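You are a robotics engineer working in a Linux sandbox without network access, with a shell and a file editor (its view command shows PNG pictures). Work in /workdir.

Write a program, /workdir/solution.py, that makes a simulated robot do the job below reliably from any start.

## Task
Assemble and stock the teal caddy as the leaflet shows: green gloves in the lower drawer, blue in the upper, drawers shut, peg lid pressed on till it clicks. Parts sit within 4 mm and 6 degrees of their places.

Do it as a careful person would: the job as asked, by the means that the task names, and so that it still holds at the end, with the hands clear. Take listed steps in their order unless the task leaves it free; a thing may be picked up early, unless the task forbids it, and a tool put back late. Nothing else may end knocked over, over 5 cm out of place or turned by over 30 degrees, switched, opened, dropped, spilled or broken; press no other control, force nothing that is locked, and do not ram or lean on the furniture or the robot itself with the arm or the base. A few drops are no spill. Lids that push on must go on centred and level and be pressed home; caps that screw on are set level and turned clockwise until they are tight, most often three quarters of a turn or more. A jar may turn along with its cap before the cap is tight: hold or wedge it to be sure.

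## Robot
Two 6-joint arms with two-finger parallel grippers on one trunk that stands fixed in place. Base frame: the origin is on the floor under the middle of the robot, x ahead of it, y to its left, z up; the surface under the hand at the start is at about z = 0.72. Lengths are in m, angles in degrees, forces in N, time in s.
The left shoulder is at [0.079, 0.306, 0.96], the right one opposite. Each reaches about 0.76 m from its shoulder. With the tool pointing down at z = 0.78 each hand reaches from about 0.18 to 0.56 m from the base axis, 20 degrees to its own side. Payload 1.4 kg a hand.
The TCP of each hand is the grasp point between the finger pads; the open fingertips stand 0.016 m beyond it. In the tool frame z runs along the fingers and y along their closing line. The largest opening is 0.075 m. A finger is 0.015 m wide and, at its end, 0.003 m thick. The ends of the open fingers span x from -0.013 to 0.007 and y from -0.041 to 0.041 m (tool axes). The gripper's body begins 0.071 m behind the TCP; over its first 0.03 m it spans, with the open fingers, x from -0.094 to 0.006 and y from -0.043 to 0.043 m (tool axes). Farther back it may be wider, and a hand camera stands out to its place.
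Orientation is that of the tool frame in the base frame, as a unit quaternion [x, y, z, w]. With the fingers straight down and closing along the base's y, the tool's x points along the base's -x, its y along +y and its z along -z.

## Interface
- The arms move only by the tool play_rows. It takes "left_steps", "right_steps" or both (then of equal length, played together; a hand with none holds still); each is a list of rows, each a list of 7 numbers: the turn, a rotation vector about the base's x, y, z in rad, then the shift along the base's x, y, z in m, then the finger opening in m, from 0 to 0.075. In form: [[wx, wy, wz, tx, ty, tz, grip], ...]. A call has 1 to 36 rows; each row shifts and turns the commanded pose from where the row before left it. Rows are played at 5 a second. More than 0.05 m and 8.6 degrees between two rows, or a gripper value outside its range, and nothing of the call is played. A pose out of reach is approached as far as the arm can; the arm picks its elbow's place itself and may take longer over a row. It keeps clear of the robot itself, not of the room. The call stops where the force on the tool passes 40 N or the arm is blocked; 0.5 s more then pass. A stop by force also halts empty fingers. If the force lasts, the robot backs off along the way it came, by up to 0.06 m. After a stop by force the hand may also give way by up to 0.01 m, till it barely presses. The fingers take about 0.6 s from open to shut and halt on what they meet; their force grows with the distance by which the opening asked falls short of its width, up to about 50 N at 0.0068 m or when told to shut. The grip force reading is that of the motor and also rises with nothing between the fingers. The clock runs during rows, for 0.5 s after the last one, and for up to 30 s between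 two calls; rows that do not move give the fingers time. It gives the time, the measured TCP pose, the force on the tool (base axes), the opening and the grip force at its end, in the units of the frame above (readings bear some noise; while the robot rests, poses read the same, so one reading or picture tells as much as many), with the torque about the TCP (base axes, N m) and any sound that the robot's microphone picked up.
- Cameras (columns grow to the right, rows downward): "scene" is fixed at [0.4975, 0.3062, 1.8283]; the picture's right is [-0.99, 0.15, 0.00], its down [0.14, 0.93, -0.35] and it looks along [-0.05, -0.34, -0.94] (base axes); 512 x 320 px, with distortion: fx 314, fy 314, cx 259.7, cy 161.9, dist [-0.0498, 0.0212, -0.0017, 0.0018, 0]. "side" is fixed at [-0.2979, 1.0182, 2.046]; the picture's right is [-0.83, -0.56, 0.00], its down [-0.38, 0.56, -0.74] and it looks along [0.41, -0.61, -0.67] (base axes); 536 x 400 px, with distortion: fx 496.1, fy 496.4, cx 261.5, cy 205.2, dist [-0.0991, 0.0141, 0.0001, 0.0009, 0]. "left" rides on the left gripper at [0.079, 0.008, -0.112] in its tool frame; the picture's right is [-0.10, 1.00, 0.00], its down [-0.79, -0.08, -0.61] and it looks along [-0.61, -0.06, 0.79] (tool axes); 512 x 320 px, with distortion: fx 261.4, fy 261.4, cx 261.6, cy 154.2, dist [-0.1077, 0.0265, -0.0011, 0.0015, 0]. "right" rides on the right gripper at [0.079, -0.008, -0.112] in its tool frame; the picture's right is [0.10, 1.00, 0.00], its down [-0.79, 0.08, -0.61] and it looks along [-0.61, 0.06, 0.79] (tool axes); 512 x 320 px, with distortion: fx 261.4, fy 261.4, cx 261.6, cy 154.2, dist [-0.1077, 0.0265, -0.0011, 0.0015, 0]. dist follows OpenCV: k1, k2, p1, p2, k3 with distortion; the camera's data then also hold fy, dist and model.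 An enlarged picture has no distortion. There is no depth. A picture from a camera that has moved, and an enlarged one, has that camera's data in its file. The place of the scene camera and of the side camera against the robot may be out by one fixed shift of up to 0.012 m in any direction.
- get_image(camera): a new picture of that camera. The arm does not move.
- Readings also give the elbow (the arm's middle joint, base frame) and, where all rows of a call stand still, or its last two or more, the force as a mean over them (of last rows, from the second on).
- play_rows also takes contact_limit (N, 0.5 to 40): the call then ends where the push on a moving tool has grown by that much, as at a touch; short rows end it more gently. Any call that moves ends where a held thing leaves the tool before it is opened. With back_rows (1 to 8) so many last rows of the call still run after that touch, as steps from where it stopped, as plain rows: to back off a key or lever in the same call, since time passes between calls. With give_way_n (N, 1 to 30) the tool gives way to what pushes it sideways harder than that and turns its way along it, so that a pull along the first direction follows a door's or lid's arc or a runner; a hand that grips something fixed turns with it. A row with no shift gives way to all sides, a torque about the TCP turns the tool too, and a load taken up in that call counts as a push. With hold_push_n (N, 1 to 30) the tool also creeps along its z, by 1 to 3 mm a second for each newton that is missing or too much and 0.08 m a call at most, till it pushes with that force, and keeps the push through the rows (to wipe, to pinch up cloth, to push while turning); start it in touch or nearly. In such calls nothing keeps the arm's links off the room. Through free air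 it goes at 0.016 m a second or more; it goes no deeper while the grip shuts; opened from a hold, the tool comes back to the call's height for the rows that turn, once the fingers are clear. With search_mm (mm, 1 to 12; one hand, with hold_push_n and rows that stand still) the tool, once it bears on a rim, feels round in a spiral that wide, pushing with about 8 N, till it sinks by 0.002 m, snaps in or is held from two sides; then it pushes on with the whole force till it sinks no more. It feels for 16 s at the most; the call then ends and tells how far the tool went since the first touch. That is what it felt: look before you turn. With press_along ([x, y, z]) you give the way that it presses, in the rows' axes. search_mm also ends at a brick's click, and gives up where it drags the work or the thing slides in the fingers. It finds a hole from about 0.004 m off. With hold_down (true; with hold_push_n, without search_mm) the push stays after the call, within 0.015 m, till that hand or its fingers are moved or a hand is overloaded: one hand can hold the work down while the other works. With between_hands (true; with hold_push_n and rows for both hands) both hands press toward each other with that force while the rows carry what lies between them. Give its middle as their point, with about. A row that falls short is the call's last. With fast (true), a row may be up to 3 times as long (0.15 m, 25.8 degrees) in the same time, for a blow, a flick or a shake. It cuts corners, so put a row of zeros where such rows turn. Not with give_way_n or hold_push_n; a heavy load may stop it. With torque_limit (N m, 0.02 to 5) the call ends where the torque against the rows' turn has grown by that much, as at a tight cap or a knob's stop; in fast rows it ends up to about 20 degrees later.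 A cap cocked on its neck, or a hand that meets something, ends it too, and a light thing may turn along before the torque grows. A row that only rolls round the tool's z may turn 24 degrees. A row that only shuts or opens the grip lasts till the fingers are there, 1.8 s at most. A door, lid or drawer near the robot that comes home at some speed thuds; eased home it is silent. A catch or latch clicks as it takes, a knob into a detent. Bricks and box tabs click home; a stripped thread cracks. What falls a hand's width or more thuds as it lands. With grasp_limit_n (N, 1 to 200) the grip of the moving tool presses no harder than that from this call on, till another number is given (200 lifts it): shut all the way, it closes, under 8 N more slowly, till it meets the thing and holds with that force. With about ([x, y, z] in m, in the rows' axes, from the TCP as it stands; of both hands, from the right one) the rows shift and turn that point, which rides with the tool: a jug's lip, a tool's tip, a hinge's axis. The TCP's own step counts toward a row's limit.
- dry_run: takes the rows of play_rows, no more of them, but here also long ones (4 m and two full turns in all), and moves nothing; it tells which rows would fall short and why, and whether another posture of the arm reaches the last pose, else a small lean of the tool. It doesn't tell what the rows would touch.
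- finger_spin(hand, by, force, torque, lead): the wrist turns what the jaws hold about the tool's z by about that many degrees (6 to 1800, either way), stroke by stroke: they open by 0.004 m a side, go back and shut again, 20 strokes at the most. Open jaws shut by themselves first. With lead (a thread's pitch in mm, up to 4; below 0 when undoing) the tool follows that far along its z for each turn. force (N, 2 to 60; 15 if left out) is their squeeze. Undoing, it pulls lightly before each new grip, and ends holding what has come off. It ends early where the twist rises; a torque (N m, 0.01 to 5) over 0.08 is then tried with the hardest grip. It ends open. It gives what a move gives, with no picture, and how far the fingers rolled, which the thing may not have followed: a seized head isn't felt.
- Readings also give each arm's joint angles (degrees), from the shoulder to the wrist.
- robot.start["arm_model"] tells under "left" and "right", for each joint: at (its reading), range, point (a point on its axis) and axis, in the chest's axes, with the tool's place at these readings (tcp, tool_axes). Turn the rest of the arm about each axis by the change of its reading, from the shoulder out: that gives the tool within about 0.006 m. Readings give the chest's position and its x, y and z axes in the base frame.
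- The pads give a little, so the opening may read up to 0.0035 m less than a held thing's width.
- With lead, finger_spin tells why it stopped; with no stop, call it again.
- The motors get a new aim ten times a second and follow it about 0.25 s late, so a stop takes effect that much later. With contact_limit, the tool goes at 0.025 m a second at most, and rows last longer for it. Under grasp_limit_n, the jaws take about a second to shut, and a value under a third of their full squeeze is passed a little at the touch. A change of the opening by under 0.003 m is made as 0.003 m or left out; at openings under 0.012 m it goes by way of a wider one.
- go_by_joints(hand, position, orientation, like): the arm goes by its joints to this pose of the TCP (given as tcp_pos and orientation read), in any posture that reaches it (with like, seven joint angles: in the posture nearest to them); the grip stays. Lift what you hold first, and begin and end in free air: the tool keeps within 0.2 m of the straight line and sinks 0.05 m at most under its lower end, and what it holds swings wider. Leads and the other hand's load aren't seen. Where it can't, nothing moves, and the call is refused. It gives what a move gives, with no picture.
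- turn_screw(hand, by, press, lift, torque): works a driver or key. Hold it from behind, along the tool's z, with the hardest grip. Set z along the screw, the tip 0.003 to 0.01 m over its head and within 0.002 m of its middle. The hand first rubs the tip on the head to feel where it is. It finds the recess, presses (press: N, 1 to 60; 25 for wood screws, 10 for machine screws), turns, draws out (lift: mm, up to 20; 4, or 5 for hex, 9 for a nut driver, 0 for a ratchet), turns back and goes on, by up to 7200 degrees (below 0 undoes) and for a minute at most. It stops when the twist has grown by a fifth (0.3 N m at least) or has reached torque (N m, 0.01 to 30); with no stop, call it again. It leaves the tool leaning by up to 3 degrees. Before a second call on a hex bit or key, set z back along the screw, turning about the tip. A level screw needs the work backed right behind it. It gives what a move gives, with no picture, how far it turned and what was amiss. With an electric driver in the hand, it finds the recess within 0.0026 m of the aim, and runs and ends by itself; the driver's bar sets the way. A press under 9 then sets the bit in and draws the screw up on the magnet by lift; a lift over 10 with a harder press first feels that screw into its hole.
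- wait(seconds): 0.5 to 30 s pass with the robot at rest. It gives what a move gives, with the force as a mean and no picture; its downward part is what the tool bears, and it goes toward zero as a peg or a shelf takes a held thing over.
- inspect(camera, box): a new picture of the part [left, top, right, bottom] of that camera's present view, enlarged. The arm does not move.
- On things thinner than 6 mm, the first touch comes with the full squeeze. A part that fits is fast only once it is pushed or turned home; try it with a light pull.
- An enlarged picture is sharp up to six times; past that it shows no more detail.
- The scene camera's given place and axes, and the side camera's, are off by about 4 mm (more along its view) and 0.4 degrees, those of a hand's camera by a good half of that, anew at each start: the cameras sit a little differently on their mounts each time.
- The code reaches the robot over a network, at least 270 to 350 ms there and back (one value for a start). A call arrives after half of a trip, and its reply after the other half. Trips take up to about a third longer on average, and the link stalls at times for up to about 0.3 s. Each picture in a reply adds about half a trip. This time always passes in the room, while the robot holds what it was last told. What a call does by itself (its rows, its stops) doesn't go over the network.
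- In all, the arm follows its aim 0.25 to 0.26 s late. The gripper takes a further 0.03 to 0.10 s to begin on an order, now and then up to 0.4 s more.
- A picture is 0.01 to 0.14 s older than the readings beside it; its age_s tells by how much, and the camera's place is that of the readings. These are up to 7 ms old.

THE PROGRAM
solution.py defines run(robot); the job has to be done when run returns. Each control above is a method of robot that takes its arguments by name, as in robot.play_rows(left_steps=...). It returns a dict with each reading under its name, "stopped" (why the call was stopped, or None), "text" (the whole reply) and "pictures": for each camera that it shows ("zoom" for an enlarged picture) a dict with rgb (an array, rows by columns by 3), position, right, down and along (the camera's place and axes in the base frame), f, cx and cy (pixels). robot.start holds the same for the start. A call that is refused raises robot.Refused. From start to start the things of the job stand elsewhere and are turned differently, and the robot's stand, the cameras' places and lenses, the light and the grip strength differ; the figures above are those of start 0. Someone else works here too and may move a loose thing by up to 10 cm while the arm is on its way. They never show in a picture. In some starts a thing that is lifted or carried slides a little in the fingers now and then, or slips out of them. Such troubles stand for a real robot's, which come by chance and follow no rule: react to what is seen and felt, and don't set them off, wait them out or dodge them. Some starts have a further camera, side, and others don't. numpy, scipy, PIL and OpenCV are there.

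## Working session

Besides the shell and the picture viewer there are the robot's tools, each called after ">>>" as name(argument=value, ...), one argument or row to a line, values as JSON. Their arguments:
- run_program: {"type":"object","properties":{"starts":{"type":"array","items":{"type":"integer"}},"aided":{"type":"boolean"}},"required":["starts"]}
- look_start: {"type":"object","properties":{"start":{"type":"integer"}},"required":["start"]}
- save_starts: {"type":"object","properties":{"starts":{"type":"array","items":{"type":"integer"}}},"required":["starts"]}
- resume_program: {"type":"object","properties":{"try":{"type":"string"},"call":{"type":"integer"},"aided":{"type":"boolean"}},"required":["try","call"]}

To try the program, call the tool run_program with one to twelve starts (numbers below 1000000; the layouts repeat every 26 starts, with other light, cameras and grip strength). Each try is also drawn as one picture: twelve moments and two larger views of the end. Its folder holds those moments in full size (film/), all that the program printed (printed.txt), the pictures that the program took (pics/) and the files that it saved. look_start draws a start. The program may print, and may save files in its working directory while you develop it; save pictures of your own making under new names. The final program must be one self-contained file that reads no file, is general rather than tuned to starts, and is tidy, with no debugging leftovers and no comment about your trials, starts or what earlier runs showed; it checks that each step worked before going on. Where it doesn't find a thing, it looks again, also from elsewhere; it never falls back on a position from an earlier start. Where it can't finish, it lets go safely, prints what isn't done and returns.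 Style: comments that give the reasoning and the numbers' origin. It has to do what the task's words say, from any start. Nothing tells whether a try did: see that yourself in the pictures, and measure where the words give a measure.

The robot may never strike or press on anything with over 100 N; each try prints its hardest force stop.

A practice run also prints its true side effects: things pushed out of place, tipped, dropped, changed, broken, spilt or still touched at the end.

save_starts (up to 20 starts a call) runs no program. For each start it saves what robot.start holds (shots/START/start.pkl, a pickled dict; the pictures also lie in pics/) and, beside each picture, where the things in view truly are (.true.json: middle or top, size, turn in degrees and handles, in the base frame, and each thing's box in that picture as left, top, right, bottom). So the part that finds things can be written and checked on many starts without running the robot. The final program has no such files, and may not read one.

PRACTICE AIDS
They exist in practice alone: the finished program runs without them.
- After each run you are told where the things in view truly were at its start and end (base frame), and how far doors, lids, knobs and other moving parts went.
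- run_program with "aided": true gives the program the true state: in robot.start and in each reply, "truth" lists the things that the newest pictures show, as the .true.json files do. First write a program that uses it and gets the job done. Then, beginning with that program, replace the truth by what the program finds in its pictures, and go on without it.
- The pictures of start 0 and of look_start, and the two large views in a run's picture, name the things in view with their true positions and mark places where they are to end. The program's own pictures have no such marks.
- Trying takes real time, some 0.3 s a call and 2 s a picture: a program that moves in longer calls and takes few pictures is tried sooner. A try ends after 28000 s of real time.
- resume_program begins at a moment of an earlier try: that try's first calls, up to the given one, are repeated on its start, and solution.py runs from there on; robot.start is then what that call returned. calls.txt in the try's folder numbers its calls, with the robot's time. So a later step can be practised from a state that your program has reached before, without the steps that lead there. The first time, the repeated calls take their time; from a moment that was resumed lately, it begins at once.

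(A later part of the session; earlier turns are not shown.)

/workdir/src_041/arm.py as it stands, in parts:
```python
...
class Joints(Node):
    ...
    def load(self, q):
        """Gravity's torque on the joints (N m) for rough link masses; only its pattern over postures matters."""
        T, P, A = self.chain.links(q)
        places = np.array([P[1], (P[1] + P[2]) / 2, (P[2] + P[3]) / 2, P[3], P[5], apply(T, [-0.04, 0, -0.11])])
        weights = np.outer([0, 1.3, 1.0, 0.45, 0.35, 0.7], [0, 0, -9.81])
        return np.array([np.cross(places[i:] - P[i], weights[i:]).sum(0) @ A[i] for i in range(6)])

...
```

```bash
cd /workdir && python3 -c "
import json
t=json.load(open('shots/0/pics/000_scene.true.json'))
for x in (t if isinstance(t,list) else t.get('things',t)): print(x)
" | cut -c1-260; ls start0/pics; cat src/shapes.py | sed -n 60,166p
```

```text
{'name': 'long divider', 'centre': [0.62, -0.26, 0.753], 'size': [0.151, 0.004, 0.058], 'yaw': 0.0, 'tilt': 0, 'foot_top_z': [0.724, 0.782], 'box': [187, 120, 228, 133]}
{'name': 'short divider', 'centre': [0.455, -0.12, 0.747], 'size': [0.004, 0.069, 0.046], 'yaw': -90.0, 'tilt': 0, 'foot_top_z': [0.724, 0.77], 'box': [245, 151, 265, 159]}
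{'name': 'short divider', 'centre': [0.455, -0.162, 0.747], 'size': [0.004, 0.069, 0.046], 'yaw': -90.0, 'tilt': 0, 'foot_top_z': [0.724, 0.77], 'box': [245, 141, 263, 148]}
{'name': 'short divider', 'centre': [0.455, -0.204, 0.747], 'size': [0.004, 0.069, 0.046], 'yaw': -90.0, 'tilt': 0, 'foot_top_z': [0.724, 0.77], 'box': [243, 131, 261, 139]}
{'name': 'white drawer', 'centre': [0.615, 0.27, 0.746], 'size': [0.095, 0.166, 0.044], 'yaw': -90.0, 'tilt': 0, 'foot_top_z': [0.724, 0.768], 'box': [195, 252, 248, 289]}
{'name': 'white drawer', 'centre': [0.615, 0.143, 0.746], 'size': [0.095, 0.166, 0.044], 'yaw': -90.0, 'tilt': 0, 'foot_top_z': [0.724, 0.768], 'box': [193, 215, 243, 249]}
{'name': 'green glove bundle', 'centre': [0.43, 0.275, 0.734], 'size': [0.055, 0.11, 0.02], 'yaw': -90.0, 'tilt': 0, 'foot_top_z': [0.724, 0.744], 'box': [261, 253, 295, 275]}
{'name': 'blue glove bundle', 'centre': [0.43, 0.18, 0.734], 'size': [0.055, 0.11, 0.02], 'yaw': -90.0, 'tilt': 0, 'foot_top_z': [0.724, 0.744], 'box': [257, 226, 291, 246]}
{'name': 'plaster tape roll', 'centre': [0.405, 0.1, 0.736], 'size': [0.049, 0.049, 0.025], 'yaw': -90.0, 'tilt': 0, 'foot_top_z': [0.724, 0.749], 'box': [271, 204, 284, 219]}
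{'name': 'pink lotion bottle', 'centre': [0.48, -0.385, 0.78], 'size': [0.038, 0.038, 0.112], 'yaw': -90.0, 'tilt': 0, 'foot_top_z': [0.724, 0.836], 'box': [235, 80, 245, 100]}
{'name': 'red dressing carton', 'centre': [0.48, -0.305, 0.764], 'size': [0.056, 0.036, 0.08], 'yaw': -90.0, 'tilt': 0, 'foot_top_z': [0.724, 0.804], 'box': [236, 99, 248, 122]}
{'name': 'brown antiseptic bottle', 'centre': [0.395, -0.255, 0.763], 'size': [0.029, 0.029, 0.078], 'yaw': -90.0, 'tilt': 0, 'foot_top_z': [0.724, 0.802], 'box': [262, 112, 270, 127]}
{'name': 'yellow cotton bud tub', 'centre': [0.395, -0.32, 0.764], 'size': [0.039, 0.039, 0.08], 'yaw': -90.0, 'tilt': 0, 'foot_top_z': [0.724, 0.804], 'box': [259, 95, 269, 114]}
{'name': 'purple gauze roll', 'centre': [0.395, -0.39, 0.761], 'size': [0.035, 0.035, 0.075], 'yaw': -90.0, 'tilt': 0, 'foot_top_z': [0.724, 0.799], 'box': [256, 81, 266, 98]}
{'name': 'peg lid', 'centre': [0.625, -0.36, 0.746], 'size': [0.105, 0.15, 0.045], 'yaw': -90.0, 'tilt': 0, 'foot_top_z': [0.724, 0.769], 'box': [186, 93, 225, 121]}
{'name': 'grey parts tray', 'centre': [0.53, -0.055, 0.729], 'size': [0.78, 0.38, 0.018], 'yaw': -90.0, 'tilt': 0, 'foot_top_z': [0.72, 0.738], 'box': [181, 82, 307, 294]}
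000_left.json
000_left.png
000_right.json
000_right.png
000_scene.json
000_scene.png
000_side.json
000_side.png
    """The caddy about the middle of its foot: its front is toward -x, the drawer tower toward +y."""
    side = [(-75, 3), (75, 3), (75, 61.6), (10.5, 61.6), (-75, 39.3)]
    solids = [Solid([(x, y, z) for x, z in side for y in (-130, -127)], TEAL)]
    blocks = [((-75, 75), (-130, 130), (0, 3)),
              ((-75, 75), (127, 130), (3, 104.5)), ((-75, 75), (25, 28), (3, 104.5)), ((72, 75), (28, 127), (3, 104.5)),
              ((72, 75), (-127, 25), (3, 61.6)), ((-75, -72), (-127, 25), (3, 39.3)),
              ((-75, 72), (28, 35.4), (49.5, 52.7)), ((-75, 72), (119.6, 127), (49.5, 52.7))]
    for a, b in (-5.3, -2.5), (2.5, 5.3):
        blocks += [((a, b), (-127, -123.4), (3, 48.6)), ((a, b), (21.4, 25), (3, 48.6))]
        for y in -25, -77:
            blocks += [((-29.8, -8.3), (y + a, y + b), (3, 11.5)), ((-72, -68.4), (y + a, y + b), (3, 31))]
        blocks += [((8.3, 29.8), (a - 51, b - 51), (3, 11.5)), ((68.4, 72), (a - 51, b - 51), (3, 37))]
    return solids + [box(*block, TEAL) for block in blocks]


def divider_shape(length, height):
    return [box((-length / 2, length / 2), (-2, 2), (0, height), WHITE)]


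def holder_shape(length):
    return [box((-length / 2, length / 2), y, (0, 13.4), DARK) for y in ((-6.4, -2.5), (2.5, 6.4))]


def trimmed(boxes, radius):
    """Boxes that together make up a larger one, with the edges of that one rounded."""
    spans = [1000 * np.array([s.corners.min(0), s.corners.max(0)]) for s in boxes]
    points = rounded(*zip(np.min(spans, (0, 1)), np.max(spans, (0, 1))), radius)
    return [Solid(np.clip(points, *span), s.colour) for s, span in zip(boxes, spans)]


def drawer_shape():
    """A drawer about the middle of its box's foot, the handle toward -x."""
    return (trimmed(rim((-72.8, 72.8), (-47.3, 47.3), (0, 44), 2.5, WHITE), 1.8) + [box((-70.3, 70.3), (-44.8, 44.8), (0, 3), SHELTERED)]
            + trimmed([box((-92.8, -71), (-5, 5), (12, 33.5), WHITE)], 1.5))


def lid_shape():
    x, y = (-75, 75), (-52.5, 52.5)
    return (trimmed([box(x, y, (5, 7.6), WHITE)] + rim(x, y, (7.6, 17.2), 2.8, WHITE), 2)
            + [box((-71.5, 71.5), (-49, 49), (0, 5), WHITE)] + lathe((7.6, 11, WHITE), (41.3, 11, WHITE), (45.3, 7, WHITE)))


def glove_shape(glove, band):
    stretches = ((-55, -23.5), glove), ((-23.5, 23.5), band), ((23.5, 55), glove)
    return trimmed([box(x, (-28.3, 28.3), (0, 21.4), colour) for x, colour in stretches], 7)


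def tray_shape():
    x, y = (-190, 190), (-390, 390)
    return [box(x, y, (-4, 0), GREY)] + rim(x, y, (0, 14), 3, GREY)


def tape_shape():
    """A ring of 24 wedges round a white core."""
    def wedges(inner, outer, colour):
        for a in np.arange(24) * math.pi / 12:
            ring = [(r * math.cos(b), r * math.sin(b)) for r, b in
                    ((inner, a), (outer, a), (outer, a + math.pi / 12), (inner, a + math.pi / 12))]
            yield Solid([(x, y, z) for x, y in ring for z in (0, 25)], colour)
    return [*wedges(14.5, 24.5, (205, 160, 110)), *wedges(12.7, 14.5, WHITE)]


PINK, BROWN, YELLOW, PURPLE = (200, 115, 155), (115, 60, 25), (215, 190, 35), (95, 50, 160)
PALE, CREAM = (200, 185, 195), (190, 185, 165)
SHAPES = dict(
    # What stands behind the tray, the leaflet among it, begins 25 mm from its rim and is kept clear of as a wall.
    beyond=[box((215, 300), (-600, 600), (0, 400), TABLE)],
    tray=tray_shape(), caddy=caddy_shape(), drawer=drawer_shape(), lid=lid_shape(), tape=tape_shape(),
    long=divider_shape(151, 58), short=divider_shape(69, 46),
    long_holder=holder_shape(79), short_holder=holder_shape(40),
    green=glove_shape((155, 205, 165), (35, 125, 55)), blue=glove_shape((135, 170, 215), (20, 55, 160)),
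    red=[box((-18, 18), (-28, 28), (0, 80), (190, 32, 30))],
    pink=lathe((0, 19, PINK), (12, 19, PALE), (69, 19, PINK), (78, 19, PINK), (93, 11, WHITE), (112, 11, WHITE)),
    brown=lathe((0, 14.3, BROWN), (9, 14.3, CREAM), (44, 14.3, BROWN), (51, 14.3, BROWN), (60, 9.6, BLACK), (78, 9.6, BLACK)),
    yellow=lathe((0, 19.1, YELLOW), (69, 19.1, YELLOW), (69, 19.5, YELLOW), (80, 19.5, YELLOW)),
    purple=lathe((0, 17.5, WHITE), (13, 17.5, PURPLE), (62, 17.5, WHITE), (75, 17.5, WHITE), (75, 15.6, PURPLE), (75.2, 15.6, PURPLE)))


@functools.lru_cache(200)
def hand_shape(opening):
    """The fingers at this opening (m) and the gripper's body, in the tool's frame."""
    # Each ring: z, its span in x, and how far its inner and outer face lie outside the opening.
    rings = [(13.5, -5.6, 4.9, 0.1, 3.3), (-1, -18.7, 4.3, 0, 5.2), (-26, -40.9, 5.7, 1.5, 12.2),
             (-54, -85, 5.3, 5, 24.6), (-64.5, -85, 5.3, 5, 24.6)]
    solids = [box((-92, 6), (-48, 48), (-88, -67), BLACK, False)]
    for side in -1, 1:
        y = lambda outside: side * (500 * opening + outside)
        corners = [[(a, y(i), z), (b, y(i), z), (b, y(o), z), (a, y(o), z)] for z, a, b, i, o in rings]
        solids += [Solid(low + high, BLACK) for low, high in zip(corners, corners[1:])]
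    return solids


def wrist_shape(camera_y):
    """What lies behind the gripper's body: the motors, and the camera on its stalk."""
    return [box((-80, -8), (-36, 36), (-250, -88), BLACK), box((-8, 70), (-10, 10), (-140, -110), BLACK),
            box((64, 99), (camera_y - 14, camera_y + 14), (-135, -99), BLACK)]


def skin(solids, step):
    """Points about this far apart all over the solids."""
    points = []
    for a, b, c in np.vstack([s.triangles for s in solids]):
        n = int(np.linalg.norm([b - a, c - a, c - b], axis=1).max() / step) + 1
        i, j = np.tril_indices(n + 1)
        points.append(a + np.outer(i, b - a) / n + np.outer(j, c - b) / n)
    points = np.vstack(points)
    return points[np.unique(np.round(points / (0.6 * step)), axis=0, return_index=True)[1]]
```

View /workdir/start0/pics/000_scene.png

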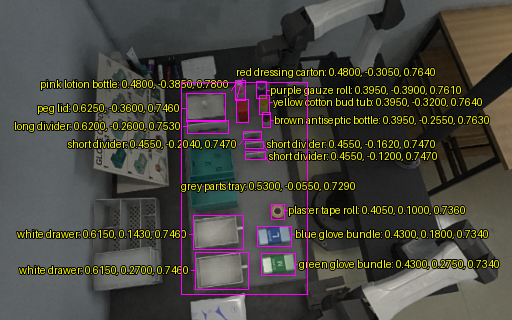

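```bash
cd /workdir; cat src/kin.py; sed -n 1,60p src/shapes.py
```

```text
"""Assembles and stocks the teal caddy, in the order of its leaflet.

The arms are soft and their readings are degrees off, while the parts fit with half a millimetre to spare.
So everything rests on pictures: each thing has a solid model whose edges are fitted to them, and one
Gaussian belief holds the places of the things together with the errors of the arms and the cameras.
Shapes are given in mm and all else in m; the shapes were measured in enlarged pictures.
"""
import contextlib
import functools
import itertools
import math

import cv2
import numpy as np
from scipy.spatial import ConvexHull
from scipy.spatial.transform import Rotation


# ---------------------------------------------------------------- rigid motions and the arm's geometry

def rot(v):
    return cv2.Rodrigues(np.asarray(v, float).reshape(3, 1))[0]


def rotvec(R):
    return Rotation.from_matrix(R).as_rotvec()


def pose(R=None, p=(0, 0, 0)):
    T = np.eye(4)
    if R is not None:
        T[:3, :3] = R
    T[:3, 3] = p
    return T


def shift(x, y, z):
    """A pure shift, given in mm."""
    return pose(None, (x / 1000, y / 1000, z / 1000))


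def turn(x=0.0, y=0.0, z=0.0):
    """A pure turn, given as a rotation vector in degrees."""
    return pose(rot(np.radians([x, y, z])))


def turned(T, degrees):
    """T turned about the vertical through its own origin."""
    return pose(turn(z=degrees)[:3, :3] @ T[:3, :3], T[:3, 3])


def inv(T):
    return pose(T[:3, :3].T, -T[:3, :3].T @ T[:3, 3])


def apply(T, X):
    return np.asarray(X, float) @ T[:3, :3].T + T[:3, 3]


def nudged(T, twist):
    return T @ pose(rot(twist[3:]), twist[:3])


def twist_between(A, B):
    """The shift and turn, in A's axes, that take A to B."""
    D = inv(A) @ B
    return np.r_[D[:3, 3], rotvec(D[:3, :3])]


def apart(A, B):
    """How far two poses are from each other, in mm and degrees."""
    twist = twist_between(A, B)
    return 1000 * np.linalg.norm(twist[:3]), math.degrees(np.linalg.norm(twist[3:]))


def adjoint(T):
    """Takes a twist in T's own axes to one about the base's origin."""
    A = np.zeros((6, 6))
    A[:3, :3] = A[3:, 3:] = T[:3, :3]
    A[:3, 3:] = np.cross(T[:3, 3], T[:3, :3].T).T
    return A


def heading(T):
    return math.degrees(math.atan2(T[1, 0], T[0, 0]))


def aim(azimuth, tilt, roll=0.0):
    """The tool leaning by tilt from straight down, its fingers pointing toward azimuth and its camera behind."""
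    return turn(z=azimuth) @ turn(y=180 - tilt) @ turn(z=roll)


def angle_about(axis, a, b):
    """The signed angles from a to b, seen along the axis."""
    dot = lambda u, v: (u * v).sum(-1)
    return np.arctan2(dot(axis, np.cross(a, b)), dot(a, b) - dot(a, axis) * dot(b, axis))


def spun(axis, angle, v):
    """The vectors v turned about the axis by these angles."""
    c, s = np.cos(angle)[:, None], np.sin(angle)[:, None]
    return v * c + np.cross(axis, v) * s + axis * (axis * v).sum(-1, keepdims=True) * (1 - c)


class Chain:
    """An arm as its model tells it: a swivel, three joints in one plane and a wrist whose two axes meet."""

    USED = [0, 1, 3, 4, 5, 6]

    def __init__(self, model, chest):
        take = lambda key: np.array(model[key], float)[self.USED]
        self.at, self.range = np.radians(take('at')), np.radians(take('range'))
        self.point = apply(chest, take('point'))
        axis = take('axis') @ chest[:3, :3].T
        self.axis = axis / np.linalg.norm(axis, axis=1)[:, None]
        self.tool = chest @ pose(Rotation.from_matrix(np.array(model['tool_axes']).T).as_matrix(), model['tcp'])

    def forward(self, q):
        return self.links(q)[0]

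    def carry(self, q, point):
        """Where a point of the tool's frame lies for each row of joint angles."""
        X = apply(self.tool, point)
        for i in reversed(range(6)):
            X = self.point[i] + spun(self.axis[i], q[:, i] - self.at[i], X - self.point[i])
        return X

    def links(self, q):
        """The tool's pose, and a point on each joint's axis with its direction."""
        T = np.eye(4)
        points, axes = np.empty((6, 3)), np.empty((6, 3))
        for i in range(6):
            points[i], axes[i] = apply(T, self.point[i]), T[:3, :3] @ self.axis[i]
            R = rot(self.axis[i] * (q[i] - self.at[i]))
            T = T @ pose(R, self.point[i] - R @ self.point[i])
        return T @ self.tool, points, axes

    def inverse(self, goals, least=0.0):
        """Joint angles for tool poses, and the elbow's bend that these need (below 0: out of reach).

        The elbow is up and stays bent by the least angle given, even if the tool then falls short.
        """
        P, A, n = self.point, self.axis, self.axis[1]
        G = np.reshape(goals, (-1, 4, 4)) @ inv(self.tool)
        R = G[:, :3, :3]
        rest = P[5] + A[5] * (A[5] @ (P[4] - P[5]))
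        wrist = R @ rest + G[:, :3, 3] - P[0]
        swivel = angle_about(A[0], np.cross(n, [0, 0, 1.0]), wrist)
        wrist, along, across = (spun(A[0], -swivel, v) for v in (wrist, R @ A[5], R @ A[4]))
        hinge = np.cross(n, along) * np.sign(A[4] @ np.cross(n, A[5]))
        hinge /= np.maximum(np.linalg.norm(hinge, axis=1), 1e-9)[:, None]
        pitch = angle_about(n, A[4], hinge)
        span = P[0] + wrist - spun(n, pitch, rest - P[3]) - P[1]
        upper, fore = P[2] - P[1], P[3] - P[2]
        cosine = ((span ** 2).sum(1) - upper @ upper - fore @ fore) / (2 * math.sqrt((upper @ upper) * (fore @ fore)))
        bend = np.arccos(np.clip(cosine, -1, 1))
        elbow = np.maximum(bend, least) - angle_about(n, upper, fore)
        shoulder = angle_about(n, upper + spun(n, elbow, fore), span)
        q = self.at + np.c_[swivel, shoulder, elbow, pitch - shoulder - elbow,
                            angle_about(hinge, spun(n, pitch, A[5]), along), angle_about(along, hinge, across)]
        middle = self.range.mean(1)
        return (q - middle + math.pi) % (2 * math.pi) - math.pi + middle, bend - np.maximum(cosine - 1, 0)


# ---------------------------------------------------------------- shapes

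# The parts tray's floor: the table top at 0.72 and 4 mm of tray.
TRAY_Z = 0.724
# Colours as they show from above in neutral light, in which the tray is GREY.
GREY, TABLE, WHITE, TEAL = (112, 114, 118), (62, 62, 66), (205, 205, 205), (42, 135, 135)
BLACK, DARK = (48, 48, 48), (70, 72, 75)
# A drawer's floor gets less light than its rim.
SHELTERED = (135, 135, 135)


class Solid:
    """A convex piece of a thing: the hull of points given in mm. One that isn't sharp hides things but has no edges to fit."""

    def __init__(self, points, colour, sharp=True):
        hull = ConvexHull(np.asarray(points, float) / 1000)
        self.corners, self.triangles = hull.points[hull.vertices], hull.points[hull.simplices]
        self.colour, self.sharp = np.asarray(colour, float), sharp
        middle = self.corners.mean(0)
        self.ball = np.r_[middle, np.linalg.norm(self.corners - middle, axis=1).max()]
        planes, face = np.unique(hull.equations.round(7) + 0.0, axis=0, return_inverse=True)
        self.normals, self.offsets, face = planes[:, :3], -planes[:, 3], face.ravel()
        i, k = np.nonzero(face[:, None] < face[hull.neighbors])
        self.edges = np.stack([self.triangles[i, k - 1], self.triangles[i, k - 2]], 1)
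        self.edge_faces = np.c_[face[i], face[hull.neighbors[i, k]]]
        a, b = self.normals[self.edge_faces.T]
        # Facets of a round wall meet at 30 degrees or less: those edges show only as outline.
        self.crease = (a * b).sum(1) < 0.8


def box(x, y, z, colour, sharp=True):
    return Solid(list(itertools.product(x, y, z)), colour, sharp)


def rounded(x, y, z, radius):
    """Points on a box whose edges are rounded."""
    a, b = np.radians(np.meshgrid((0, 30, 60, 90), (0, 30, 60, 90))).reshape(2, -1)
    corner = radius * (1 - np.c_[np.cos(a) * np.cos(b), np.sin(a) * np.cos(b), np.sin(b)])
    return np.vstack([np.array(at) + corner * inward for at, inward in
                      zip(itertools.product(x, y, z), itertools.product((1, -1), repeat=3))])


def lathe(*steps):
    """A round thing from (height, radius, colour of the stretch above)."""
    a = np.arange(24) * math.pi / 12
    # 1.005: a 24-sided ring is on average that much narrower than the circle through its corners.
    ring = lambda z, r: np.c_[1.005 * r * np.cos(a), 1.005 * r * np.sin(a), np.full(24, z)]
    return [Solid(np.vstack([ring(*low[:2]), ring(*high[:2])]), low[2]) for low, high in zip(steps, steps[1:]) if high[0] > low[0]]


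def rim(x, y, z, thick, colour):
    inner = (y[0] + thick, y[1] - thick)
    return [box(x, (y[0], inner[0]), z, colour), box(x, (inner[1], y[1]), z, colour),
            box((x[0], x[0] + thick), inner, z, colour), box((x[1] - thick, x[1]), inner, z, colour)]


def caddy_shape():
    """The caddy about the middle of its foot: its front is toward -x, the drawer tower toward +y."""
```

```bash
cd /workdir && cat src/vision.py src/plan.py
```

```text
# ---------------------------------------------------------------- pictures and the edges in them

def camera_pose(data):
    R = Rotation.from_matrix(np.array([data['right'], data['down'], data['along']], float).T).as_matrix()
    return pose(R, data['position'])


def tones(rgb):
    """Log brightness and two log colour ratios: light and colour cast only shift these."""
    L = np.log(np.maximum(rgb, 0) + 12.0)
    return np.stack([L.mean(-1), L[..., 0] - L[..., 1], L[..., 2] - L[..., 1]], -1)


def detail(rgb):
    """Tones less their mean over a few pixels: rims, edges and patches of colour stay, soft shadows go."""
    tone = tones(rgb).astype(np.float32)
    return tone - np.dstack([cv2.GaussianBlur(tone[..., k], (0, 0), px) for k, px in enumerate((3, 8, 8))])


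def shade(colour, normal):
    """Light comes from above: an upright face shows about 0.6 as bright as a level one."""
    return colour * (0.6 + 0.4 * normal[..., 2:])


def is_clear(step):
    """Whether a step in tone is large enough for its sign to hold in any light."""
    return np.abs(step).max(-1, initial=0) > 0.25


def likeness(change, step):
    """How well a measured change of tone fits an expected step, from 0 to 1."""
    hue = (step[..., 1:] ** 2).sum(-1)
    by_hue = (change[..., 1:] * step[..., 1:]).sum(-1) / np.maximum(0.35 * hue, 1e-6)
    by_light = np.where(is_clear(step), change[..., 0] * np.sign(step[..., 0]) / 0.12,
                        np.minimum(np.abs(change[..., 0]) / 0.2, 0.5))
    colourless = np.clip(1.5 - np.hypot(change[..., 1], change[..., 2]) / 0.3, 0.1, 1)
    return np.clip(np.where(hue > 0.09, by_hue, colourless * np.minimum(by_light, 1)), 0, 1)


class Picture:
    """One picture with its lens; the camera's place is a node of the belief, so that it can be fitted."""

    def __init__(self, data, node):
        self.node = node
        self.raw = data  #dev
        self.rgb = cv2.GaussianBlur(np.asarray(data['rgb'], np.float32), (0, 0), 0.8)
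        self.size = np.array(self.rgb.shape[1::-1])
        self.f = np.array([data['f'], data.get('fy', data['f'])])
        self.centre = np.array([data['cx'], data['cy']])
        self.dist = np.array(data.get('dist', np.zeros(5)), float)
        self.changes, self.maps = {}, {}
        self.unclaimed = np.ones(self.rgb.shape[:2], np.float32)

    def lens(self, X):
        """Pixels of points in the camera's frame."""
        flat = X[..., :2] / np.maximum(X[..., 2:], 1e-3)
        if not self.dist.any():
            return flat * self.f + self.centre
        x, y = flat.T
        k1, k2, p1, p2, k3 = self.dist
        r2 = np.minimum(x * x + y * y, 2.5)
        s = 1 + r2 * (k1 + r2 * (k2 + r2 * k3))
        bent = [x * s + 2 * p1 * x * y + p2 * (r2 + 2 * x * x), y * s + p1 * (r2 + 2 * y * y) + 2 * p2 * x * y]
        return np.array(bent).T * self.f + self.centre

    def project(self, X):
        return self.lens(apply(inv(self.node.world()), X))

    def rays(self, uv):
        """Unit rays through pixels of a picture without distortion."""
        rays = np.c_[(uv - self.centre) / self.f, np.ones(len(uv))] @ self.node.world()[:3, :3].T
        return rays / np.linalg.norm(rays, axis=1)[:, None]

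    def inside(self, uv, margin):
        return ((uv > margin) & (uv < self.size - 1 - margin)).all(-1)

    def shows(self, thing):
        """False where a thing surely lies outside the picture."""
        X = apply(inv(self.node.world()) @ thing.world(), thing.corners())
        uv = self.lens(X)
        return X[:, 2].max() > 0 and (uv.max(0) > 0).all() and (uv.min(0) < self.size).all()

    def box_round(self, X):
        """The part of the picture that holds these points, for an enlargement of five times at the most."""
        uv = np.clip(self.project(X), 0, self.size)
        half = self.size / 2 * np.clip((np.ptp(uv, axis=0) / self.size).max(), 0.2, 1)
        middle = np.clip((uv.min(0) + uv.max(0)) / 2, half, self.size - half)
        return np.r_[middle - half, middle + half].astype(int).tolist()

    def at(self, uv):
        return cv2.remap(self.rgb, np.asarray(uv, np.float32), None, cv2.INTER_LINEAR, borderMode=cv2.BORDER_REPLICATE)

    def edge_marks(self, uv, step, normal, slack):
        """How well an edge with about this step and direction fits near these pixels, within slack times two."""
        way = int(round(math.atan2(normal[1], normal[0]) * 8 / math.pi)) % 16
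        kind = np.r_[0, np.round(step[1:] * 3) / 3] if np.hypot(*step[1:]) > 0.3 else np.r_[np.sign(step[0]), 0, 0]
        if way >= 8:
            way, kind = way - 8, -kind
        if way not in self.changes:
            grid = np.dstack(np.meshgrid(*(np.arange(0, n, 2) for n in self.size)))
            across = 1.5 * np.array([math.cos(way * math.pi / 8), math.sin(way * math.pi / 8)])
            self.changes[way] = tones(self.at(grid + across)) - tones(self.at(grid - across))
        key = (way, slack, *kind)
        if key not in self.maps:
            fits = (255 * likeness(0.6 * self.changes[way], kind.astype(np.float32))).astype(np.uint8)
            wide = cv2.dilate(fits, cv2.getStructuringElement(cv2.MORPH_ELLIPSE, (2 * slack + 1,) * 2))
            self.maps[key] = cv2.blur(wide, (3, 3))
        u, v = np.clip(uv + 1, 0, self.size - 1).astype(int).T
        return self.maps[key][v // 2, u // 2] * self.unclaimed[v, u] / 255


def cast(eye, rays, things):
    """What unit rays from the eye meet first: its distance, colour and normal, and the thing's index."""
    with np.errstate(divide='ignore', invalid='ignore'):
        depth = np.where(rays[:, 2] < 0, (TRAY_Z - 0.006 - eye[2]) / rays[:, 2], np.inf)
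        colour = np.tile(np.array(TABLE, float), (len(rays), 1))
        normal = np.tile([0.0, 0.0, 1.0], (len(rays), 1))
        which = np.full(len(rays), -1)
        for k, thing in enumerate(things):
            T = thing.world()
            origin, D = apply(inv(T), eye), rays @ T[:3, :3]
            balls = np.array([s.ball for s in thing.solids])
            middles = balls[:, :3] - origin
            passing = np.maximum(middles @ D.T, 0) ** 2 > ((middles ** 2).sum(1) - balls[:, 3] ** 2)[:, None]
            for j in np.flatnonzero(passing.any(1)):
                s, near = thing.solids[j], np.flatnonzero(passing[j])
                slope = s.normals @ D[near].T
                t = (s.offsets - s.normals @ origin)[:, None] / slope
                enter = np.where(slope < 0, t, -np.inf)
                t0, t1 = enter.max(0), np.where(slope >= 0, t, np.inf).min(0)
                hit = (t0 < t1) & (t0 > 0) & (t0 < depth[near])
                i = near[hit]
                depth[i], colour[i], which[i] = t0[hit], s.colour, k
                normal[i] = s.normals[enter[:, hit].argmax(0)] @ T[:3, :3].T
    return depth, colour, normal, which


class Outline:
    """Points on those edges of a thing that a picture should show, with the step in tone across each."""

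    def __init__(self, picture, thing, scene, spacing=6.0):
        self.picture, self.thing = picture, thing
        camera, T = picture.node.world(), thing.world()
        eye = camera[:3, 3]
        ends = []
        for s in thing.solids:
            facing = (s.normals @ apply(inv(T), eye) > s.offsets)[s.edge_faces]
            ends.append(s.edges[((facing[:, 0] != facing[:, 1]) | (facing.all(1) & s.crease)) & s.sharp])
        ends = np.concatenate(ends)
        span = np.linalg.norm(picture.project(apply(T, ends[:, 0])) - picture.project(apply(T, ends[:, 1])), axis=1)
        # Edges shorter than the spacing get a point by turns.
        count = np.clip(np.floor(span / spacing + np.arange(len(span)) * 0.618 % 1), 0, 300).astype(int)
        edge = np.repeat(np.arange(len(ends)), count)
        share = (np.arange(len(edge)) - np.repeat(np.cumsum(count) - count, count) + 0.5) / count[edge]
        along = ends[edge, 1] - ends[edge, 0]
        P = ends[edge, 0] + share[:, None] * along
        X = apply(T, P)
        uv = picture.project(X)
        keep = picture.inside(uv, 4) & ((X - eye) @ camera[:3, 2] > 0.02)
        P, X, uv, along, edge = P[keep], X[keep], uv[keep], along[keep] @ T[:3, :3].T, edge[keep]
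        unit = lambda v: v / np.maximum(np.linalg.norm(v, axis=1), 1e-12)[:, None]
        tangent = unit(picture.project(X + 1e-4 * unit(along)) - uv)
        rays, distance = unit(X - eye), np.linalg.norm(X - eye, axis=1)
        side = unit(np.cross(rays, along)) / picture.f[0]
        rays = np.array([rays + px * side for px in (0, -1.3, 1.3, -0.4, 0.4)])
        met = cast(eye, rays.reshape(-1, 3), [thing] + [t for t in scene if t is not thing])
        depth, colour, normal, which = (a.reshape((5, len(P)) + a.shape[1:]) for a in met)
        # Two rays to each side, since a thin rim blends with its wall.
        shaded = shade(colour, normal)
        step = tones((shaded[2] + shaded[4]) / 2) - tones((shaded[1] + shaded[3]) / 2)
        folded = (normal[1] * normal[2]).sum(1) < 0.9
        depth = np.minimum(depth, 9)
        jumps = np.abs(depth[1] - depth[2]) > 0.008
        # Inside corners lie in soft shadow, so a step in brightness alone can't be counted on there.
        hollow = ~jumps & (((depth[1, :, None] * rays[1] - depth[2, :, None] * rays[2]) * normal[2]).sum(1) > 1e-5)
        # Nor can it where something pale stands before the room, whose brightness isn't known.
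        exposed = (which[1:3] == -1).any(0) & (colour[1:3].max((0, 2), initial=0) > 150)
        step[hollow | exposed, 0] = np.clip(step[hollow | exposed, 0], -0.2, 0.2)
        # Steps between two colours are the surest sign of a thing. Where it stands before its like, every second counts.
        telling = is_clear(step) & is_clear(tones(colour[2]) - tones(colour[1])) | (jumps | exposed) & (np.arange(len(P)) % 2 == 0)
        unhidden = (depth[0] > distance - 0.0005) & (np.minimum(depth[1], depth[2]) > distance - 0.03)
        keep = unhidden & (folded | jumps | (np.abs(step).max(1, initial=0) > 0.1)) & (which[1:3] == 0).any(0)
        self.points, self.uv, self.step, self.tangent = P[keep], uv[keep], step[keep], tangent[keep]
        self.normal = self.tangent @ np.array([[0.0, 1.0], [-1.0, 0.0]])
        self.clear, self.telling = is_clear(self.step), telling[keep]
        # All points of an edge share its error in the model, so together they count as one measurement of it.
        self.shared = np.bincount(edge[keep])[edge[keep]] * (thing.blur * picture.f[0] / distance[keep]) ** 2

    def measure(self, reach):
        """Looks this many pixels to both sides of each point for steps like the expected one."""
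        offsets = np.arange(-reach - 2, reach + 3.0)
        line = self.uv[:, None] + offsets[:, None] * self.normal[:, None]
        profile = sum(self.picture.at(line + k * self.tangent[:, None]) for k in (-2, -1, 0, 1, 2)) / 5
        slope = np.linalg.norm(profile[:, 2:] - profile[:, :-2], axis=2)
        before, here, after = slope[:, :-2], slope[:, 1:-1], slope[:, 2:]
        peak = (here >= before) & (here > after) & self.picture.inside(line[:, 2:-2], 1)
        tone = tones(profile)
        self.found = offsets[2:-2] + peak * 0.5 * (before - after) / np.minimum(before - 2 * here + after, -1e-6)
        self.quality = peak * likeness(tone[:, 4:] - tone[:, :-4], self.step[:, None]) * here / (here + 6.0)

    def match(self, spread):
        """Each point's distance (px) to its likeliest step, and the weight that this deserves."""
        moved = ((self.picture.project(apply(self.thing.world(), self.points)) - self.uv) * self.normal).sum(1)
        gap = self.found - moved[:, None]
        weight = self.quality / (1 + (gap / spread) ** 2) ** 2
        best = np.arange(len(gap)), weight.argmax(1)
        return gap[best], weight[best]

    def slopes(self):
        """How far each point moves across its edge (px) with a twist of the thing about the base's origin."""
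        camera = self.picture.node.world()
        X = apply(self.thing.world(), self.points)
        C = apply(inv(camera), X)
        n = self.normal * self.picture.f
        g = (np.c_[n, -(n * C[:, :2]).sum(1) / C[:, 2]] / C[:, 2:]) @ camera[:3, :3].T
        return np.c_[g, np.cross(X, g)]

    def hits(self):
        """For each telling edge point, how surely it lies on a fitting step."""
        return np.minimum(self.match(2.0)[1][self.telling] / 0.4, 1)


# ---------------------------------------------------------------- room for the hand, and choice of grasp

class Relief:
    """The height of everything on the tray in 1 mm cells, also grown by several gaps.

    A pose that clears it can be reached and left straight from above.
    """

    GAPS = (0, 2, 4, 7, 14)

    def __init__(self, things, tray):
        self.origin, self.shape = tray.world()[:2, 3] - (0.45, 0.65), (900, 1300)
        self.height = np.full(self.shape, TRAY_Z, np.float32)
        for T, solids in [(tray.world(), SHAPES['beyond'])] + [(t.world(), t.solids) for t in things]:
            for s in solids:
                self.add(T, s)
        self.grown = {}

    def add(self, T, solid):
        V = apply(T, solid.corners)
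        cells = np.clip(np.round((V[:, :2] - self.origin) * 1000), 0, np.array(self.shape) - 1).astype(np.int32)
        low = cells.min(0)
        mask = np.zeros(cells.max(0) - low + 1, np.uint8)
        cv2.fillConvexPoly(mask, cv2.convexHull(np.ascontiguousarray((cells - low)[:, ::-1])), 1)
        ij = np.argwhere(mask) + low
        N = solid.normals @ T[:3, :3].T
        offsets, up = solid.offsets + N @ T[:3, 3], N[:, 2] > 0.3
        z = ((offsets[up] - (ij / 1000 + self.origin) @ N[up, :2].T) / N[up, 2]).min(1, initial=V[:, 2].max())
        self.height[tuple(ij.T)] = np.maximum(self.height[tuple(ij.T)], z)

    def rise(self, poses, points, gap):
        """How far each pose of these points has to rise to keep this gap (mm); below 0 where it has more."""
        if gap not in self.grown:
            disc = cv2.getStructuringElement(cv2.MORPH_ELLIPSE, (2 * gap + 1,) * 2)
            self.grown[gap] = cv2.dilate(self.height, disc) + np.float32(gap / 1000)
        poses, points, rises = np.array(poses, np.float32), points.astype(np.float32), [np.zeros(0)]
        for first in range(0, len(poses), 100):
            T = poses[first:first + 100]
            X = T[:, :3, :3] @ points.T + T[:, :3, 3:]
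            i, j = (np.clip(((X[:, k] - np.float32(self.origin[k])) * 1000 + 0.5).astype(np.int32), 0, self.shape[k] - 1)
                    for k in (0, 1))
            rises.append((self.grown[gap][i, j] - X[:, 2]).max(1))
        return np.concatenate(rises)

    def room(self, poses, points):
        """A mark for the gap that each pose keeps: below 0 where it collides, 1 from 7 mm on."""
        marks, left = np.full(len(poses), -1.0), np.arange(len(poses))
        for gap, mark in zip(self.GAPS, (0.1, 0.55, 0.9, 1.0)):
            left = left[self.rise(poses[left], points, gap) < 0]
            marks[left] = mark
        return marks


def pinches(width, azimuths, tilts, places, cost=lambda *place: 0.0):
    """Grasps of an upright part: the tool's pose in the part's frame, the width (m) and a cost.

    The places are the TCP's (forward, up) in mm. A steep tool sees more, so lean costs a little.
    """
    return [(turn(z=azimuth) @ shift(x, 0, z) @ aim(0, tilt), width / 1000, tilt / 400 + cost(x, z))
            for x, z in places for azimuth in azimuths for tilt in tilts]


def wall_pinches(width, walls, places, height, cost=0.0):
    """Grasps of the walls that run along x at these y."""
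    return [(shift(0, y, 0) @ G, *rest) for y in walls
            for G, *rest in pinches(width, [0], TILTS, [(x, height) for x in places], lambda x, z: cost + abs(x) / 300)]


ALL_ROUND, EITHER_END, TILTS = range(0, 360, 10), (0, 180), range(10, 61, 5)
GRASPS = dict(
    long=pinches(4, [0], TILTS, [(x, 55) for x in range(-55, 1, 5)], lambda x, z: abs(x) / 500),
    short=pinches(4, [0], TILTS, [(x, 42) for x in range(-25, 6, 10)], lambda x, z: abs(x + 5) / 300),
    drawer=pinches(9.4, [0], TILTS, itertools.product((-90, -92, -94, -96), (26, 29, 32)), lambda x, z: (z - x) / 100)
    + wall_pinches(2.5, (-46, 46), (-50, -20, 10, 40), 36, 1.5),
    green=pinches(55, EITHER_END, TILTS, itertools.product(range(-45, 46, 10), (18, 22)), lambda x, z: (z + abs(x + 45)) / 500),
    lid=pinches(22, ALL_ROUND, TILTS, [(0, 33)]),
    tape=pinches(49, ALL_ROUND, TILTS, [(0, 19)]),
    red=pinches(56, EITHER_END, TILTS, itertools.product((-11, -3, 8), (68, 74)), lambda x, z: z / 200 + abs(x + 3) / 50)
    + pinches(36, (90, 270), TILTS, [(-15, 72), (0, 72), (15, 72)], lambda x, z: 0.6),
    pink=pinches(22, ALL_ROUND, TILTS, [(0, 106)]),
    brown=pinches(19, ALL_ROUND, TILTS, [(0, 74)]),
    yellow=pinches(39, ALL_ROUND, TILTS, [(0, 74)]),
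    purple=pinches(34, ALL_ROUND, TILTS, [(0, 68)]),
    caddy=wall_pinches(3, [26.5], range(-60, 1, 15), 96))
GRASPS['blue'] = GRASPS['green']


def openings(width):
    """The fingers come down with 9 mm to spare on either side, or with 4 mm where a neighbour stands close."""
    return min(width + 0.018, Arm.OPEN), min(width + 0.008, Arm.OPEN)


NO_PLAN = -9.0


def worth(*marks):
    """The worst mark decides; the others break ties."""
    return np.min(marks, 0) + 0.1 * np.sum(marks, 0)


class Choice:
    """The grasps by which one arm can pick a part up where it is now, or the one by which it holds it or is to hold it."""

    def __init__(self, arm, part, relief, grasp=None, width=None):
        self.arm = arm
        if part is arm.held and grasp is None:
            grasp, width = inv(part.local), arm.width
        if width:
            self.grasps, self.widths, self.costs, self.eases, self.rooms = grasp[None], [width], [0], [1], [1]
            return
        G, widths, costs = (np.array(column) for column in zip(*GRASPS[part.kind]))
        picks = part.world() @ G
        marks = np.minimum(arm.ease(picks), arm.ease(shift(0, 0, 60) @ picks))
        rooms = np.full(len(G), -1.0)
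        for width in set(widths):
            for opening, most in zip(openings(width), (1, 0.3)):
                i = np.flatnonzero((marks > 0) & (widths == width) & (rooms < 0.3))
                rooms[i] = np.maximum(rooms[i], np.minimum(relief.room(picks[i], arm.skin(opening)), most))
        good = rooms > 0
        self.grasps, self.widths, self.costs = G[good], widths[good], costs[good] - costs.min()
        self.eases, self.rooms = marks[good], rooms[good]

    def placings(self, ways):
        """For each way (poses that the part goes through) and each grasp: the tool's poses, and the ease of the worst."""
        tools = np.array(ways)[:, None] @ self.grasps[None, :, None]
        return tools, self.arm.ease(tools).reshape(tools.shape[:3]).min(2)

    def best(self, ways, costs, relief):
        """The best pair of way and grasp, as (worth, way's index, grasp, width)."""
        best = (NO_PLAN, None, None, None)
        if not len(self.grasps) or not len(ways):
            return best
        tools, eases = self.placings(ways)
        costs = np.add.outer(costs, self.costs)
        hoped = worth(*np.broadcast_arrays(eases, self.eases, self.rooms, 1.0)) - costs
        for k in np.argsort(-hoped, None)[:3000]:
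            i, j = np.unravel_index(k, hoped.shape)
            if hoped[i, j] <= best[0]:
                break
            room = relief.room(tools[i, j], self.arm.skin(self.widths[j] + 0.005)).min()
            value = worth(eases[i, j], self.eases[j], self.rooms[j], room) - costs[i, j]
            if min(room, eases[i, j]) > 0 and value > best[0]:
                best = (value, i, self.grasps[j], self.widths[j])
        return best
```

```bash
cd /workdir && cat src/belief.py
```

```text
# ---------------------------------------------------------------- what is believed about places

def spreads(mm, degrees):
    """Standard deviations of a twist, from those along and about the three axes."""
    return np.r_[np.broadcast_to(mm, 3) / 1000.0, np.radians(np.broadcast_to(degrees, 3))]


class Node:
    """A frame that hangs on a parent frame, or on the base. Its error is a twist in its own axes."""

    def __init__(self, local, parent=None, solids=(), blur=0.0005):
        self.local, self.parent, self.solids, self.blur = local, parent, list(solids), blur
        self.slot = None

    def world(self):
        return self.local if self.parent is None else self.parent.world() @ self.local

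    def corners(self):
        return np.vstack([s.corners for s in self.solids])

    def state(self):
        return self.local, self.parent

    def restore(self, state):
        self.local, self.parent = state

    def nudge(self, change):
        self.local = nudged(self.local, change)

    def slopes(self):
        return adjoint(self.world())


class Belief:
    """The nodes with the joint covariance of their errors: an iterated Kalman filter whose measurements are edges."""

    def __init__(self):
        self.nodes, self.P, self.bar = [], np.zeros((0, 0)), BAR

    def add(self, node, spread):
        node.slot = slice(len(self.P), len(self.P) + len(spread))
        self.nodes.append(node)
        self.P = np.pad(self.P, (0, len(spread)))
        self.loosen(node, spread)
        return node

    def loosen(self, node, spread, frame=None):
        """Adds doubt about a node, along its own axes or those of a frame given in them."""
        root = np.diag(spread) if frame is None else adjoint(frame) * spread
        self.P[node.slot, node.slot] += root @ root.T

    def put(self, node, local, parent, spread, frame=None):
        """Sets a node's place anew, whatever was believed of it before."""
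        node.local, node.parent = local, parent
        self.P[node.slot], self.P[:, node.slot] = 0, 0
        self.loosen(node, spread, frame)

    def slopes(self, node):
        """The twist of the node about the base's origin for each error in the belief."""
        A = np.zeros((6, len(self.P)))
        while node is not None:
            A[:, node.slot] = node.slopes()
            node = node.parent
        return A

    def rehang(self, node, parent):
        """Gives a node another parent and leaves it where it is."""
        T = node.world()
        F = np.eye(len(self.P))
        F[node.slot] = adjoint(inv(T)) @ (self.slopes(node) - self.slopes(parent))
        node.local, node.parent = (T if parent is None else inv(parent.world()) @ T), parent
        self.P = F @ self.P @ F.T

    def nudge(self, change):
        for node in self.nodes:
            if np.abs(change[node.slot]).max() > 1e-6:
                node.nudge(change[node.slot])

    def save(self):
        return [node.state() for node in self.nodes], self.P.copy()

    def restore(self, saved):
        for node, state in zip(self.nodes, saved[0]):
            node.restore(state)
        self.P = saved[1].copy()

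    def outlines(self, pictures, things, scene):
        return [o for o in (Outline(p, t, scene) for p in pictures for t in things if p.shows(t)) if len(o.points) >= 4]

    def relative(self, outline):
        return self.slopes(outline.thing) - self.slopes(outline.picture.node)

    def doubts(self, outlines):
        """The belief's six main errors for these outlines, one spread each, and how many pixels each moves them."""
        root = np.linalg.cholesky(self.P)
        J = np.vstack([o.slopes() @ self.relative(o) for o in outlines]) @ root
        squares, ways = np.linalg.eigh(J.T @ J)
        # An edge shows only the part of a shift that runs across it: half of it, in the mean of squares.
        return ways.T[:-7:-1] @ root.T, np.sqrt(2 * np.abs(squares[:-7:-1]) / len(J)) + 1e-3

    def guesses(self, outlines, ways, sizes):
        """Draws many mixes of these errors, and gives a few different ones with which the outlines lie best on edges."""
        rng = np.random.default_rng(0)
        twists = {o: ways @ self.relative(o).T for o in outlines}
        probes = [(o, i) for o in outlines for i in np.flatnonzero(o.clear)]
        probes = [probes[k] for k in rng.permutation(len(probes))[:160]]
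        mixes = 1.4 * rng.normal(size=(8000, len(sizes)))
        for slack in 3, 2, 1:
            score = -0.4 * (mixes ** 2).sum(1)
            for k, (o, i) in enumerate(probes):
                X = apply(o.thing.world(), o.points[i])
                uv = o.picture.project(X + mixes @ (twists[o][:, :3] + np.cross(twists[o][:, 3:], X)))
                score += o.picture.edge_marks(uv, o.step[i], o.normal[i], slack)
                if k in (39, 79, len(probes) - 1):
                    kept = np.argsort(-score)[:len(score) // 3]
                    mixes, score = mixes[kept], score[kept]
            peaks = []
            while len(mixes) and len(peaks) < 4 * slack:
                peaks.append(mixes[0])
                mixes = mixes[np.linalg.norm((mixes - mixes[0]) * sizes, axis=1) > 5]
            mixes = np.repeat(peaks, 200, 0) + rng.normal(size=(200 * len(peaks), len(sizes))) * np.minimum(slack / sizes, 0.7)
        return np.array(peaks) @ ways

    def fit(self, pictures, things, scene, reaches, start=None):
        """Moves the nodes till the things' edges lie on those in the pictures; tells each thing's hits."""
        prior = np.linalg.inv(self.P)
        total = np.zeros(len(prior)) if start is None else start.copy()
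        self.nudge(total)
        for reach in reaches:
            outlines = self.outlines(pictures, things, scene)
            links = [self.relative(o) for o in outlines]
            for o in outlines:
                o.measure(reach)
            for spread in reach * np.array([0.8, 0.55, 0.4, 0.35]):
                H, b = prior.copy(), -prior @ total
                for o, A in zip(outlines, links):
                    gap, weight = o.match(spread)
                    J = o.slopes()
                    weighed = J.T * weight / (max(1.2, spread) ** 2 + o.shared)
                    H += A.T @ (weighed @ J) @ A
                    b += A.T @ (weighed @ gap)
                change = np.linalg.solve(H, b)
                self.nudge(change)
                total += change
        self.P = np.linalg.inv(H)
        self.P = (self.P + self.P.T) / 2
        return {t: np.concatenate([[]] + [o.hits() for o in outlines if o.thing is t]) for t in things}

    def register(self, pictures, things, scene):
        """Fits things as widely as the doubt about them calls for. A poor fit leaves the belief as it was."""
        outlines = self.outlines(pictures, things, scene)
        if not outlines:
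            return {}
        things = list(dict.fromkeys(o.thing for o in outlines))
        ways, sizes = self.doubts(outlines)
        saved = self.save()
        best = self.fit(pictures, things, scene, [r for r in (10, 5) if r < 4 * np.linalg.norm(sizes)] + [3]), self.save()
        # From more than a few pixels off a fit may settle on the wrong edges.
        if sizes[0] > 3 and support(*best[0].values()) < 0.75:
            self.restore(saved)
            for start in self.guesses(outlines, ways, sizes):
                hits = self.fit(pictures, things, scene, (6, 4, 3), start)
                if support(*hits.values()) > support(*best[0].values()) + 0.02:
                    best = hits, self.save()
                self.restore(saved)
        self.restore(best[1] if support(*best[0].values()) > self.bar else saved)
        return best[0]

    def reconsider(self, hits, doubts, pictures, things, scene):
        """Where things that show fit poorly, tries again with these further doubts, and keeps a clear gain."""
        before = np.concatenate([[]] + [hits.get(t, []) for t in things])
        if len(before) >= TELLING and support(before) < FAIR:
            saved = self.save()
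            for doubt in doubts:
                self.loosen(*doubt)
            again = self.register(pictures, things, scene)
            note('  reconsider', getattr(things[0], 'kind', '') if len(things) == 1 else 'arms', support(before), support(*again.values()))  #dev
            if support(*again.values()) > max(support(before) + 0.12, SURE):
                hits.update(again)
            else:
                self.restore(saved)


# Right fits find 0.6 to 0.9 of their edge points, wrong ones mostly under 0.4.
BAR, SEEN, FAIR, SURE = 0.4, 0.45, 0.52, 0.58
# With fewer edge points than this in view, a thing counts as hidden.
TELLING = 20


def support(*hits):
    """The share of expected edge points that were found; a handful of points proves little."""
    return float(sum(np.sum(h) for h in hits) / (sum(len(h) for h in hits) + 4))


def candidates(picture, thing, scene, places, stances):
    """Tries a thing at all these places (4 mm apart) in all these stances; gives the likeliest poses, best first."""
    camera = inv(picture.node.world())
    places = places[picture.inside(picture.project(places), 0)]
    if not len(places):
        return []
    middle = places[np.linalg.norm(places - places.mean(0), axis=1).argmin()]
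    slack = int(np.clip(round(0.001 * picture.f[0] / apply(camera, middle)[2]), 1, 3))
    found = []
    for stance in stances:
        model = Node(pose(None, middle) @ stance, None, thing.solids)
        o = Outline(picture, model, [Node(t.local, model, t.solids) if t.parent is thing else t for t in scene], 4.0)
        probes = np.random.default_rng(0).permutation(np.flatnonzero(o.clear))[:60]
        if len(probes) < 8:
            continue
        left, score = apply(camera, places), np.zeros(len(places))
        for k, i in enumerate(probes):
            uv = picture.lens(left + camera[:3, :3] @ apply(stance, o.points[i]))
            score += picture.edge_marks(uv, o.step[i], o.normal[i], slack)
            if k in (7, 19):
                best = np.argsort(-score)[:max(len(score) // 6, 50)]
                left, score = left[best], score[best]
        found += [(score[i] / len(probes), pose(None, apply(inv(camera), left[i])) @ stance)
                  for i in np.argsort(-score)[:12]]
    chosen = []
    for score, T in sorted(found, key=lambda pair: -pair[0]):
        if score > 0.3 and all(apart(T, other)[0] > 25 or apart(T, other)[1] > 25 for other in chosen):
            chosen.append(T)
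            if len(chosen) == 5:
                break
    return chosen


class Sighting:
    """A drawing of a thing and what is in it near pose T, slid over an enlarged picture to where it fits best.

    From afar the white parts' edges run together; whole drawings still tell lid, drawer and divider apart.
    """

    def __init__(self, picture, thing, T, scene):
        self.picture, self.thing = picture, thing
        models = [Node(T, None, thing.solids)] + [Node(T @ t.local, None, t.solids) for t in scene if t.parent is thing]
        eye, corners = picture.node.world()[:3, 3], apply(T, thing.corners())
        uv = picture.project(corners)
        low, size = uv.min(0).astype(int) - 8, np.ptp(uv, axis=0).astype(int) + 16
        rays = picture.rays(low + np.dstack(np.meshgrid(*map(np.arange, size))).reshape(-1, 2))
        depth, colour, normal, which = cast(eye, rays, models + [t for t in scene if thing not in (t, t.parent)])
        # Floors next to a wall lie in its soft shadow.
        colour[eye[2] + depth * rays[:, 2] < TRAY_Z + 0.009] *= 0.66
        self.mask = cv2.dilate(((0 <= which) & (which < len(models))).astype(np.uint8).reshape(size[::-1]), np.ones((7, 7)))
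        self.drawing = detail(cv2.GaussianBlur(shade(colour, normal).reshape(*size[::-1], 3), (0, 0), 1.1)) * self.mask[..., None]
        middle = low + (size - 1) / 2
        fits = cv2.matchTemplate(self.window(middle, 12), self.drawing, cv2.TM_CCORR)
        self.middle = middle + cv2.minMaxLoc(fits)[3] - 12
        a, b = (ray * (corners[:, 2].max() - eye[2]) / ray[2] for ray in picture.rays(np.array([middle, self.middle])))
        self.pose = pose(None, b - a) @ T
        self.weigh()

    def window(self, middle, margin):
        size = tuple(n + 2 * margin for n in self.mask.shape[::-1])
        cut = lambda image: cv2.getRectSubPix(np.ascontiguousarray(image), size, tuple(middle))
        return np.dstack([cut(self.picture.detail[..., k]) for k in range(3)])

    def weigh(self):
        """How much of the picture's detail the drawing explains, and how alike the two are (1 at the most)."""
        a, b = self.drawing.ravel(), (self.window(self.middle, 0) * self.mask[..., None]).ravel()
        self.strength, self.likeness = a @ b / math.sqrt(a @ a + 1e-6), 2 * (a @ b) / (a @ a + b @ b + 1e-6)
        return self.strength

    def claim(self):
        """What belongs to a known thing is no evidence for another."""
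        corner = self.middle - (np.array(self.mask.shape[::-1]) - 1) / 2
        free = 1 - cv2.warpAffine(self.mask, np.c_[np.eye(2), corner], tuple(self.picture.size.tolist()))
        self.picture.detail *= free[..., None]
        self.picture.unclaimed *= free
```

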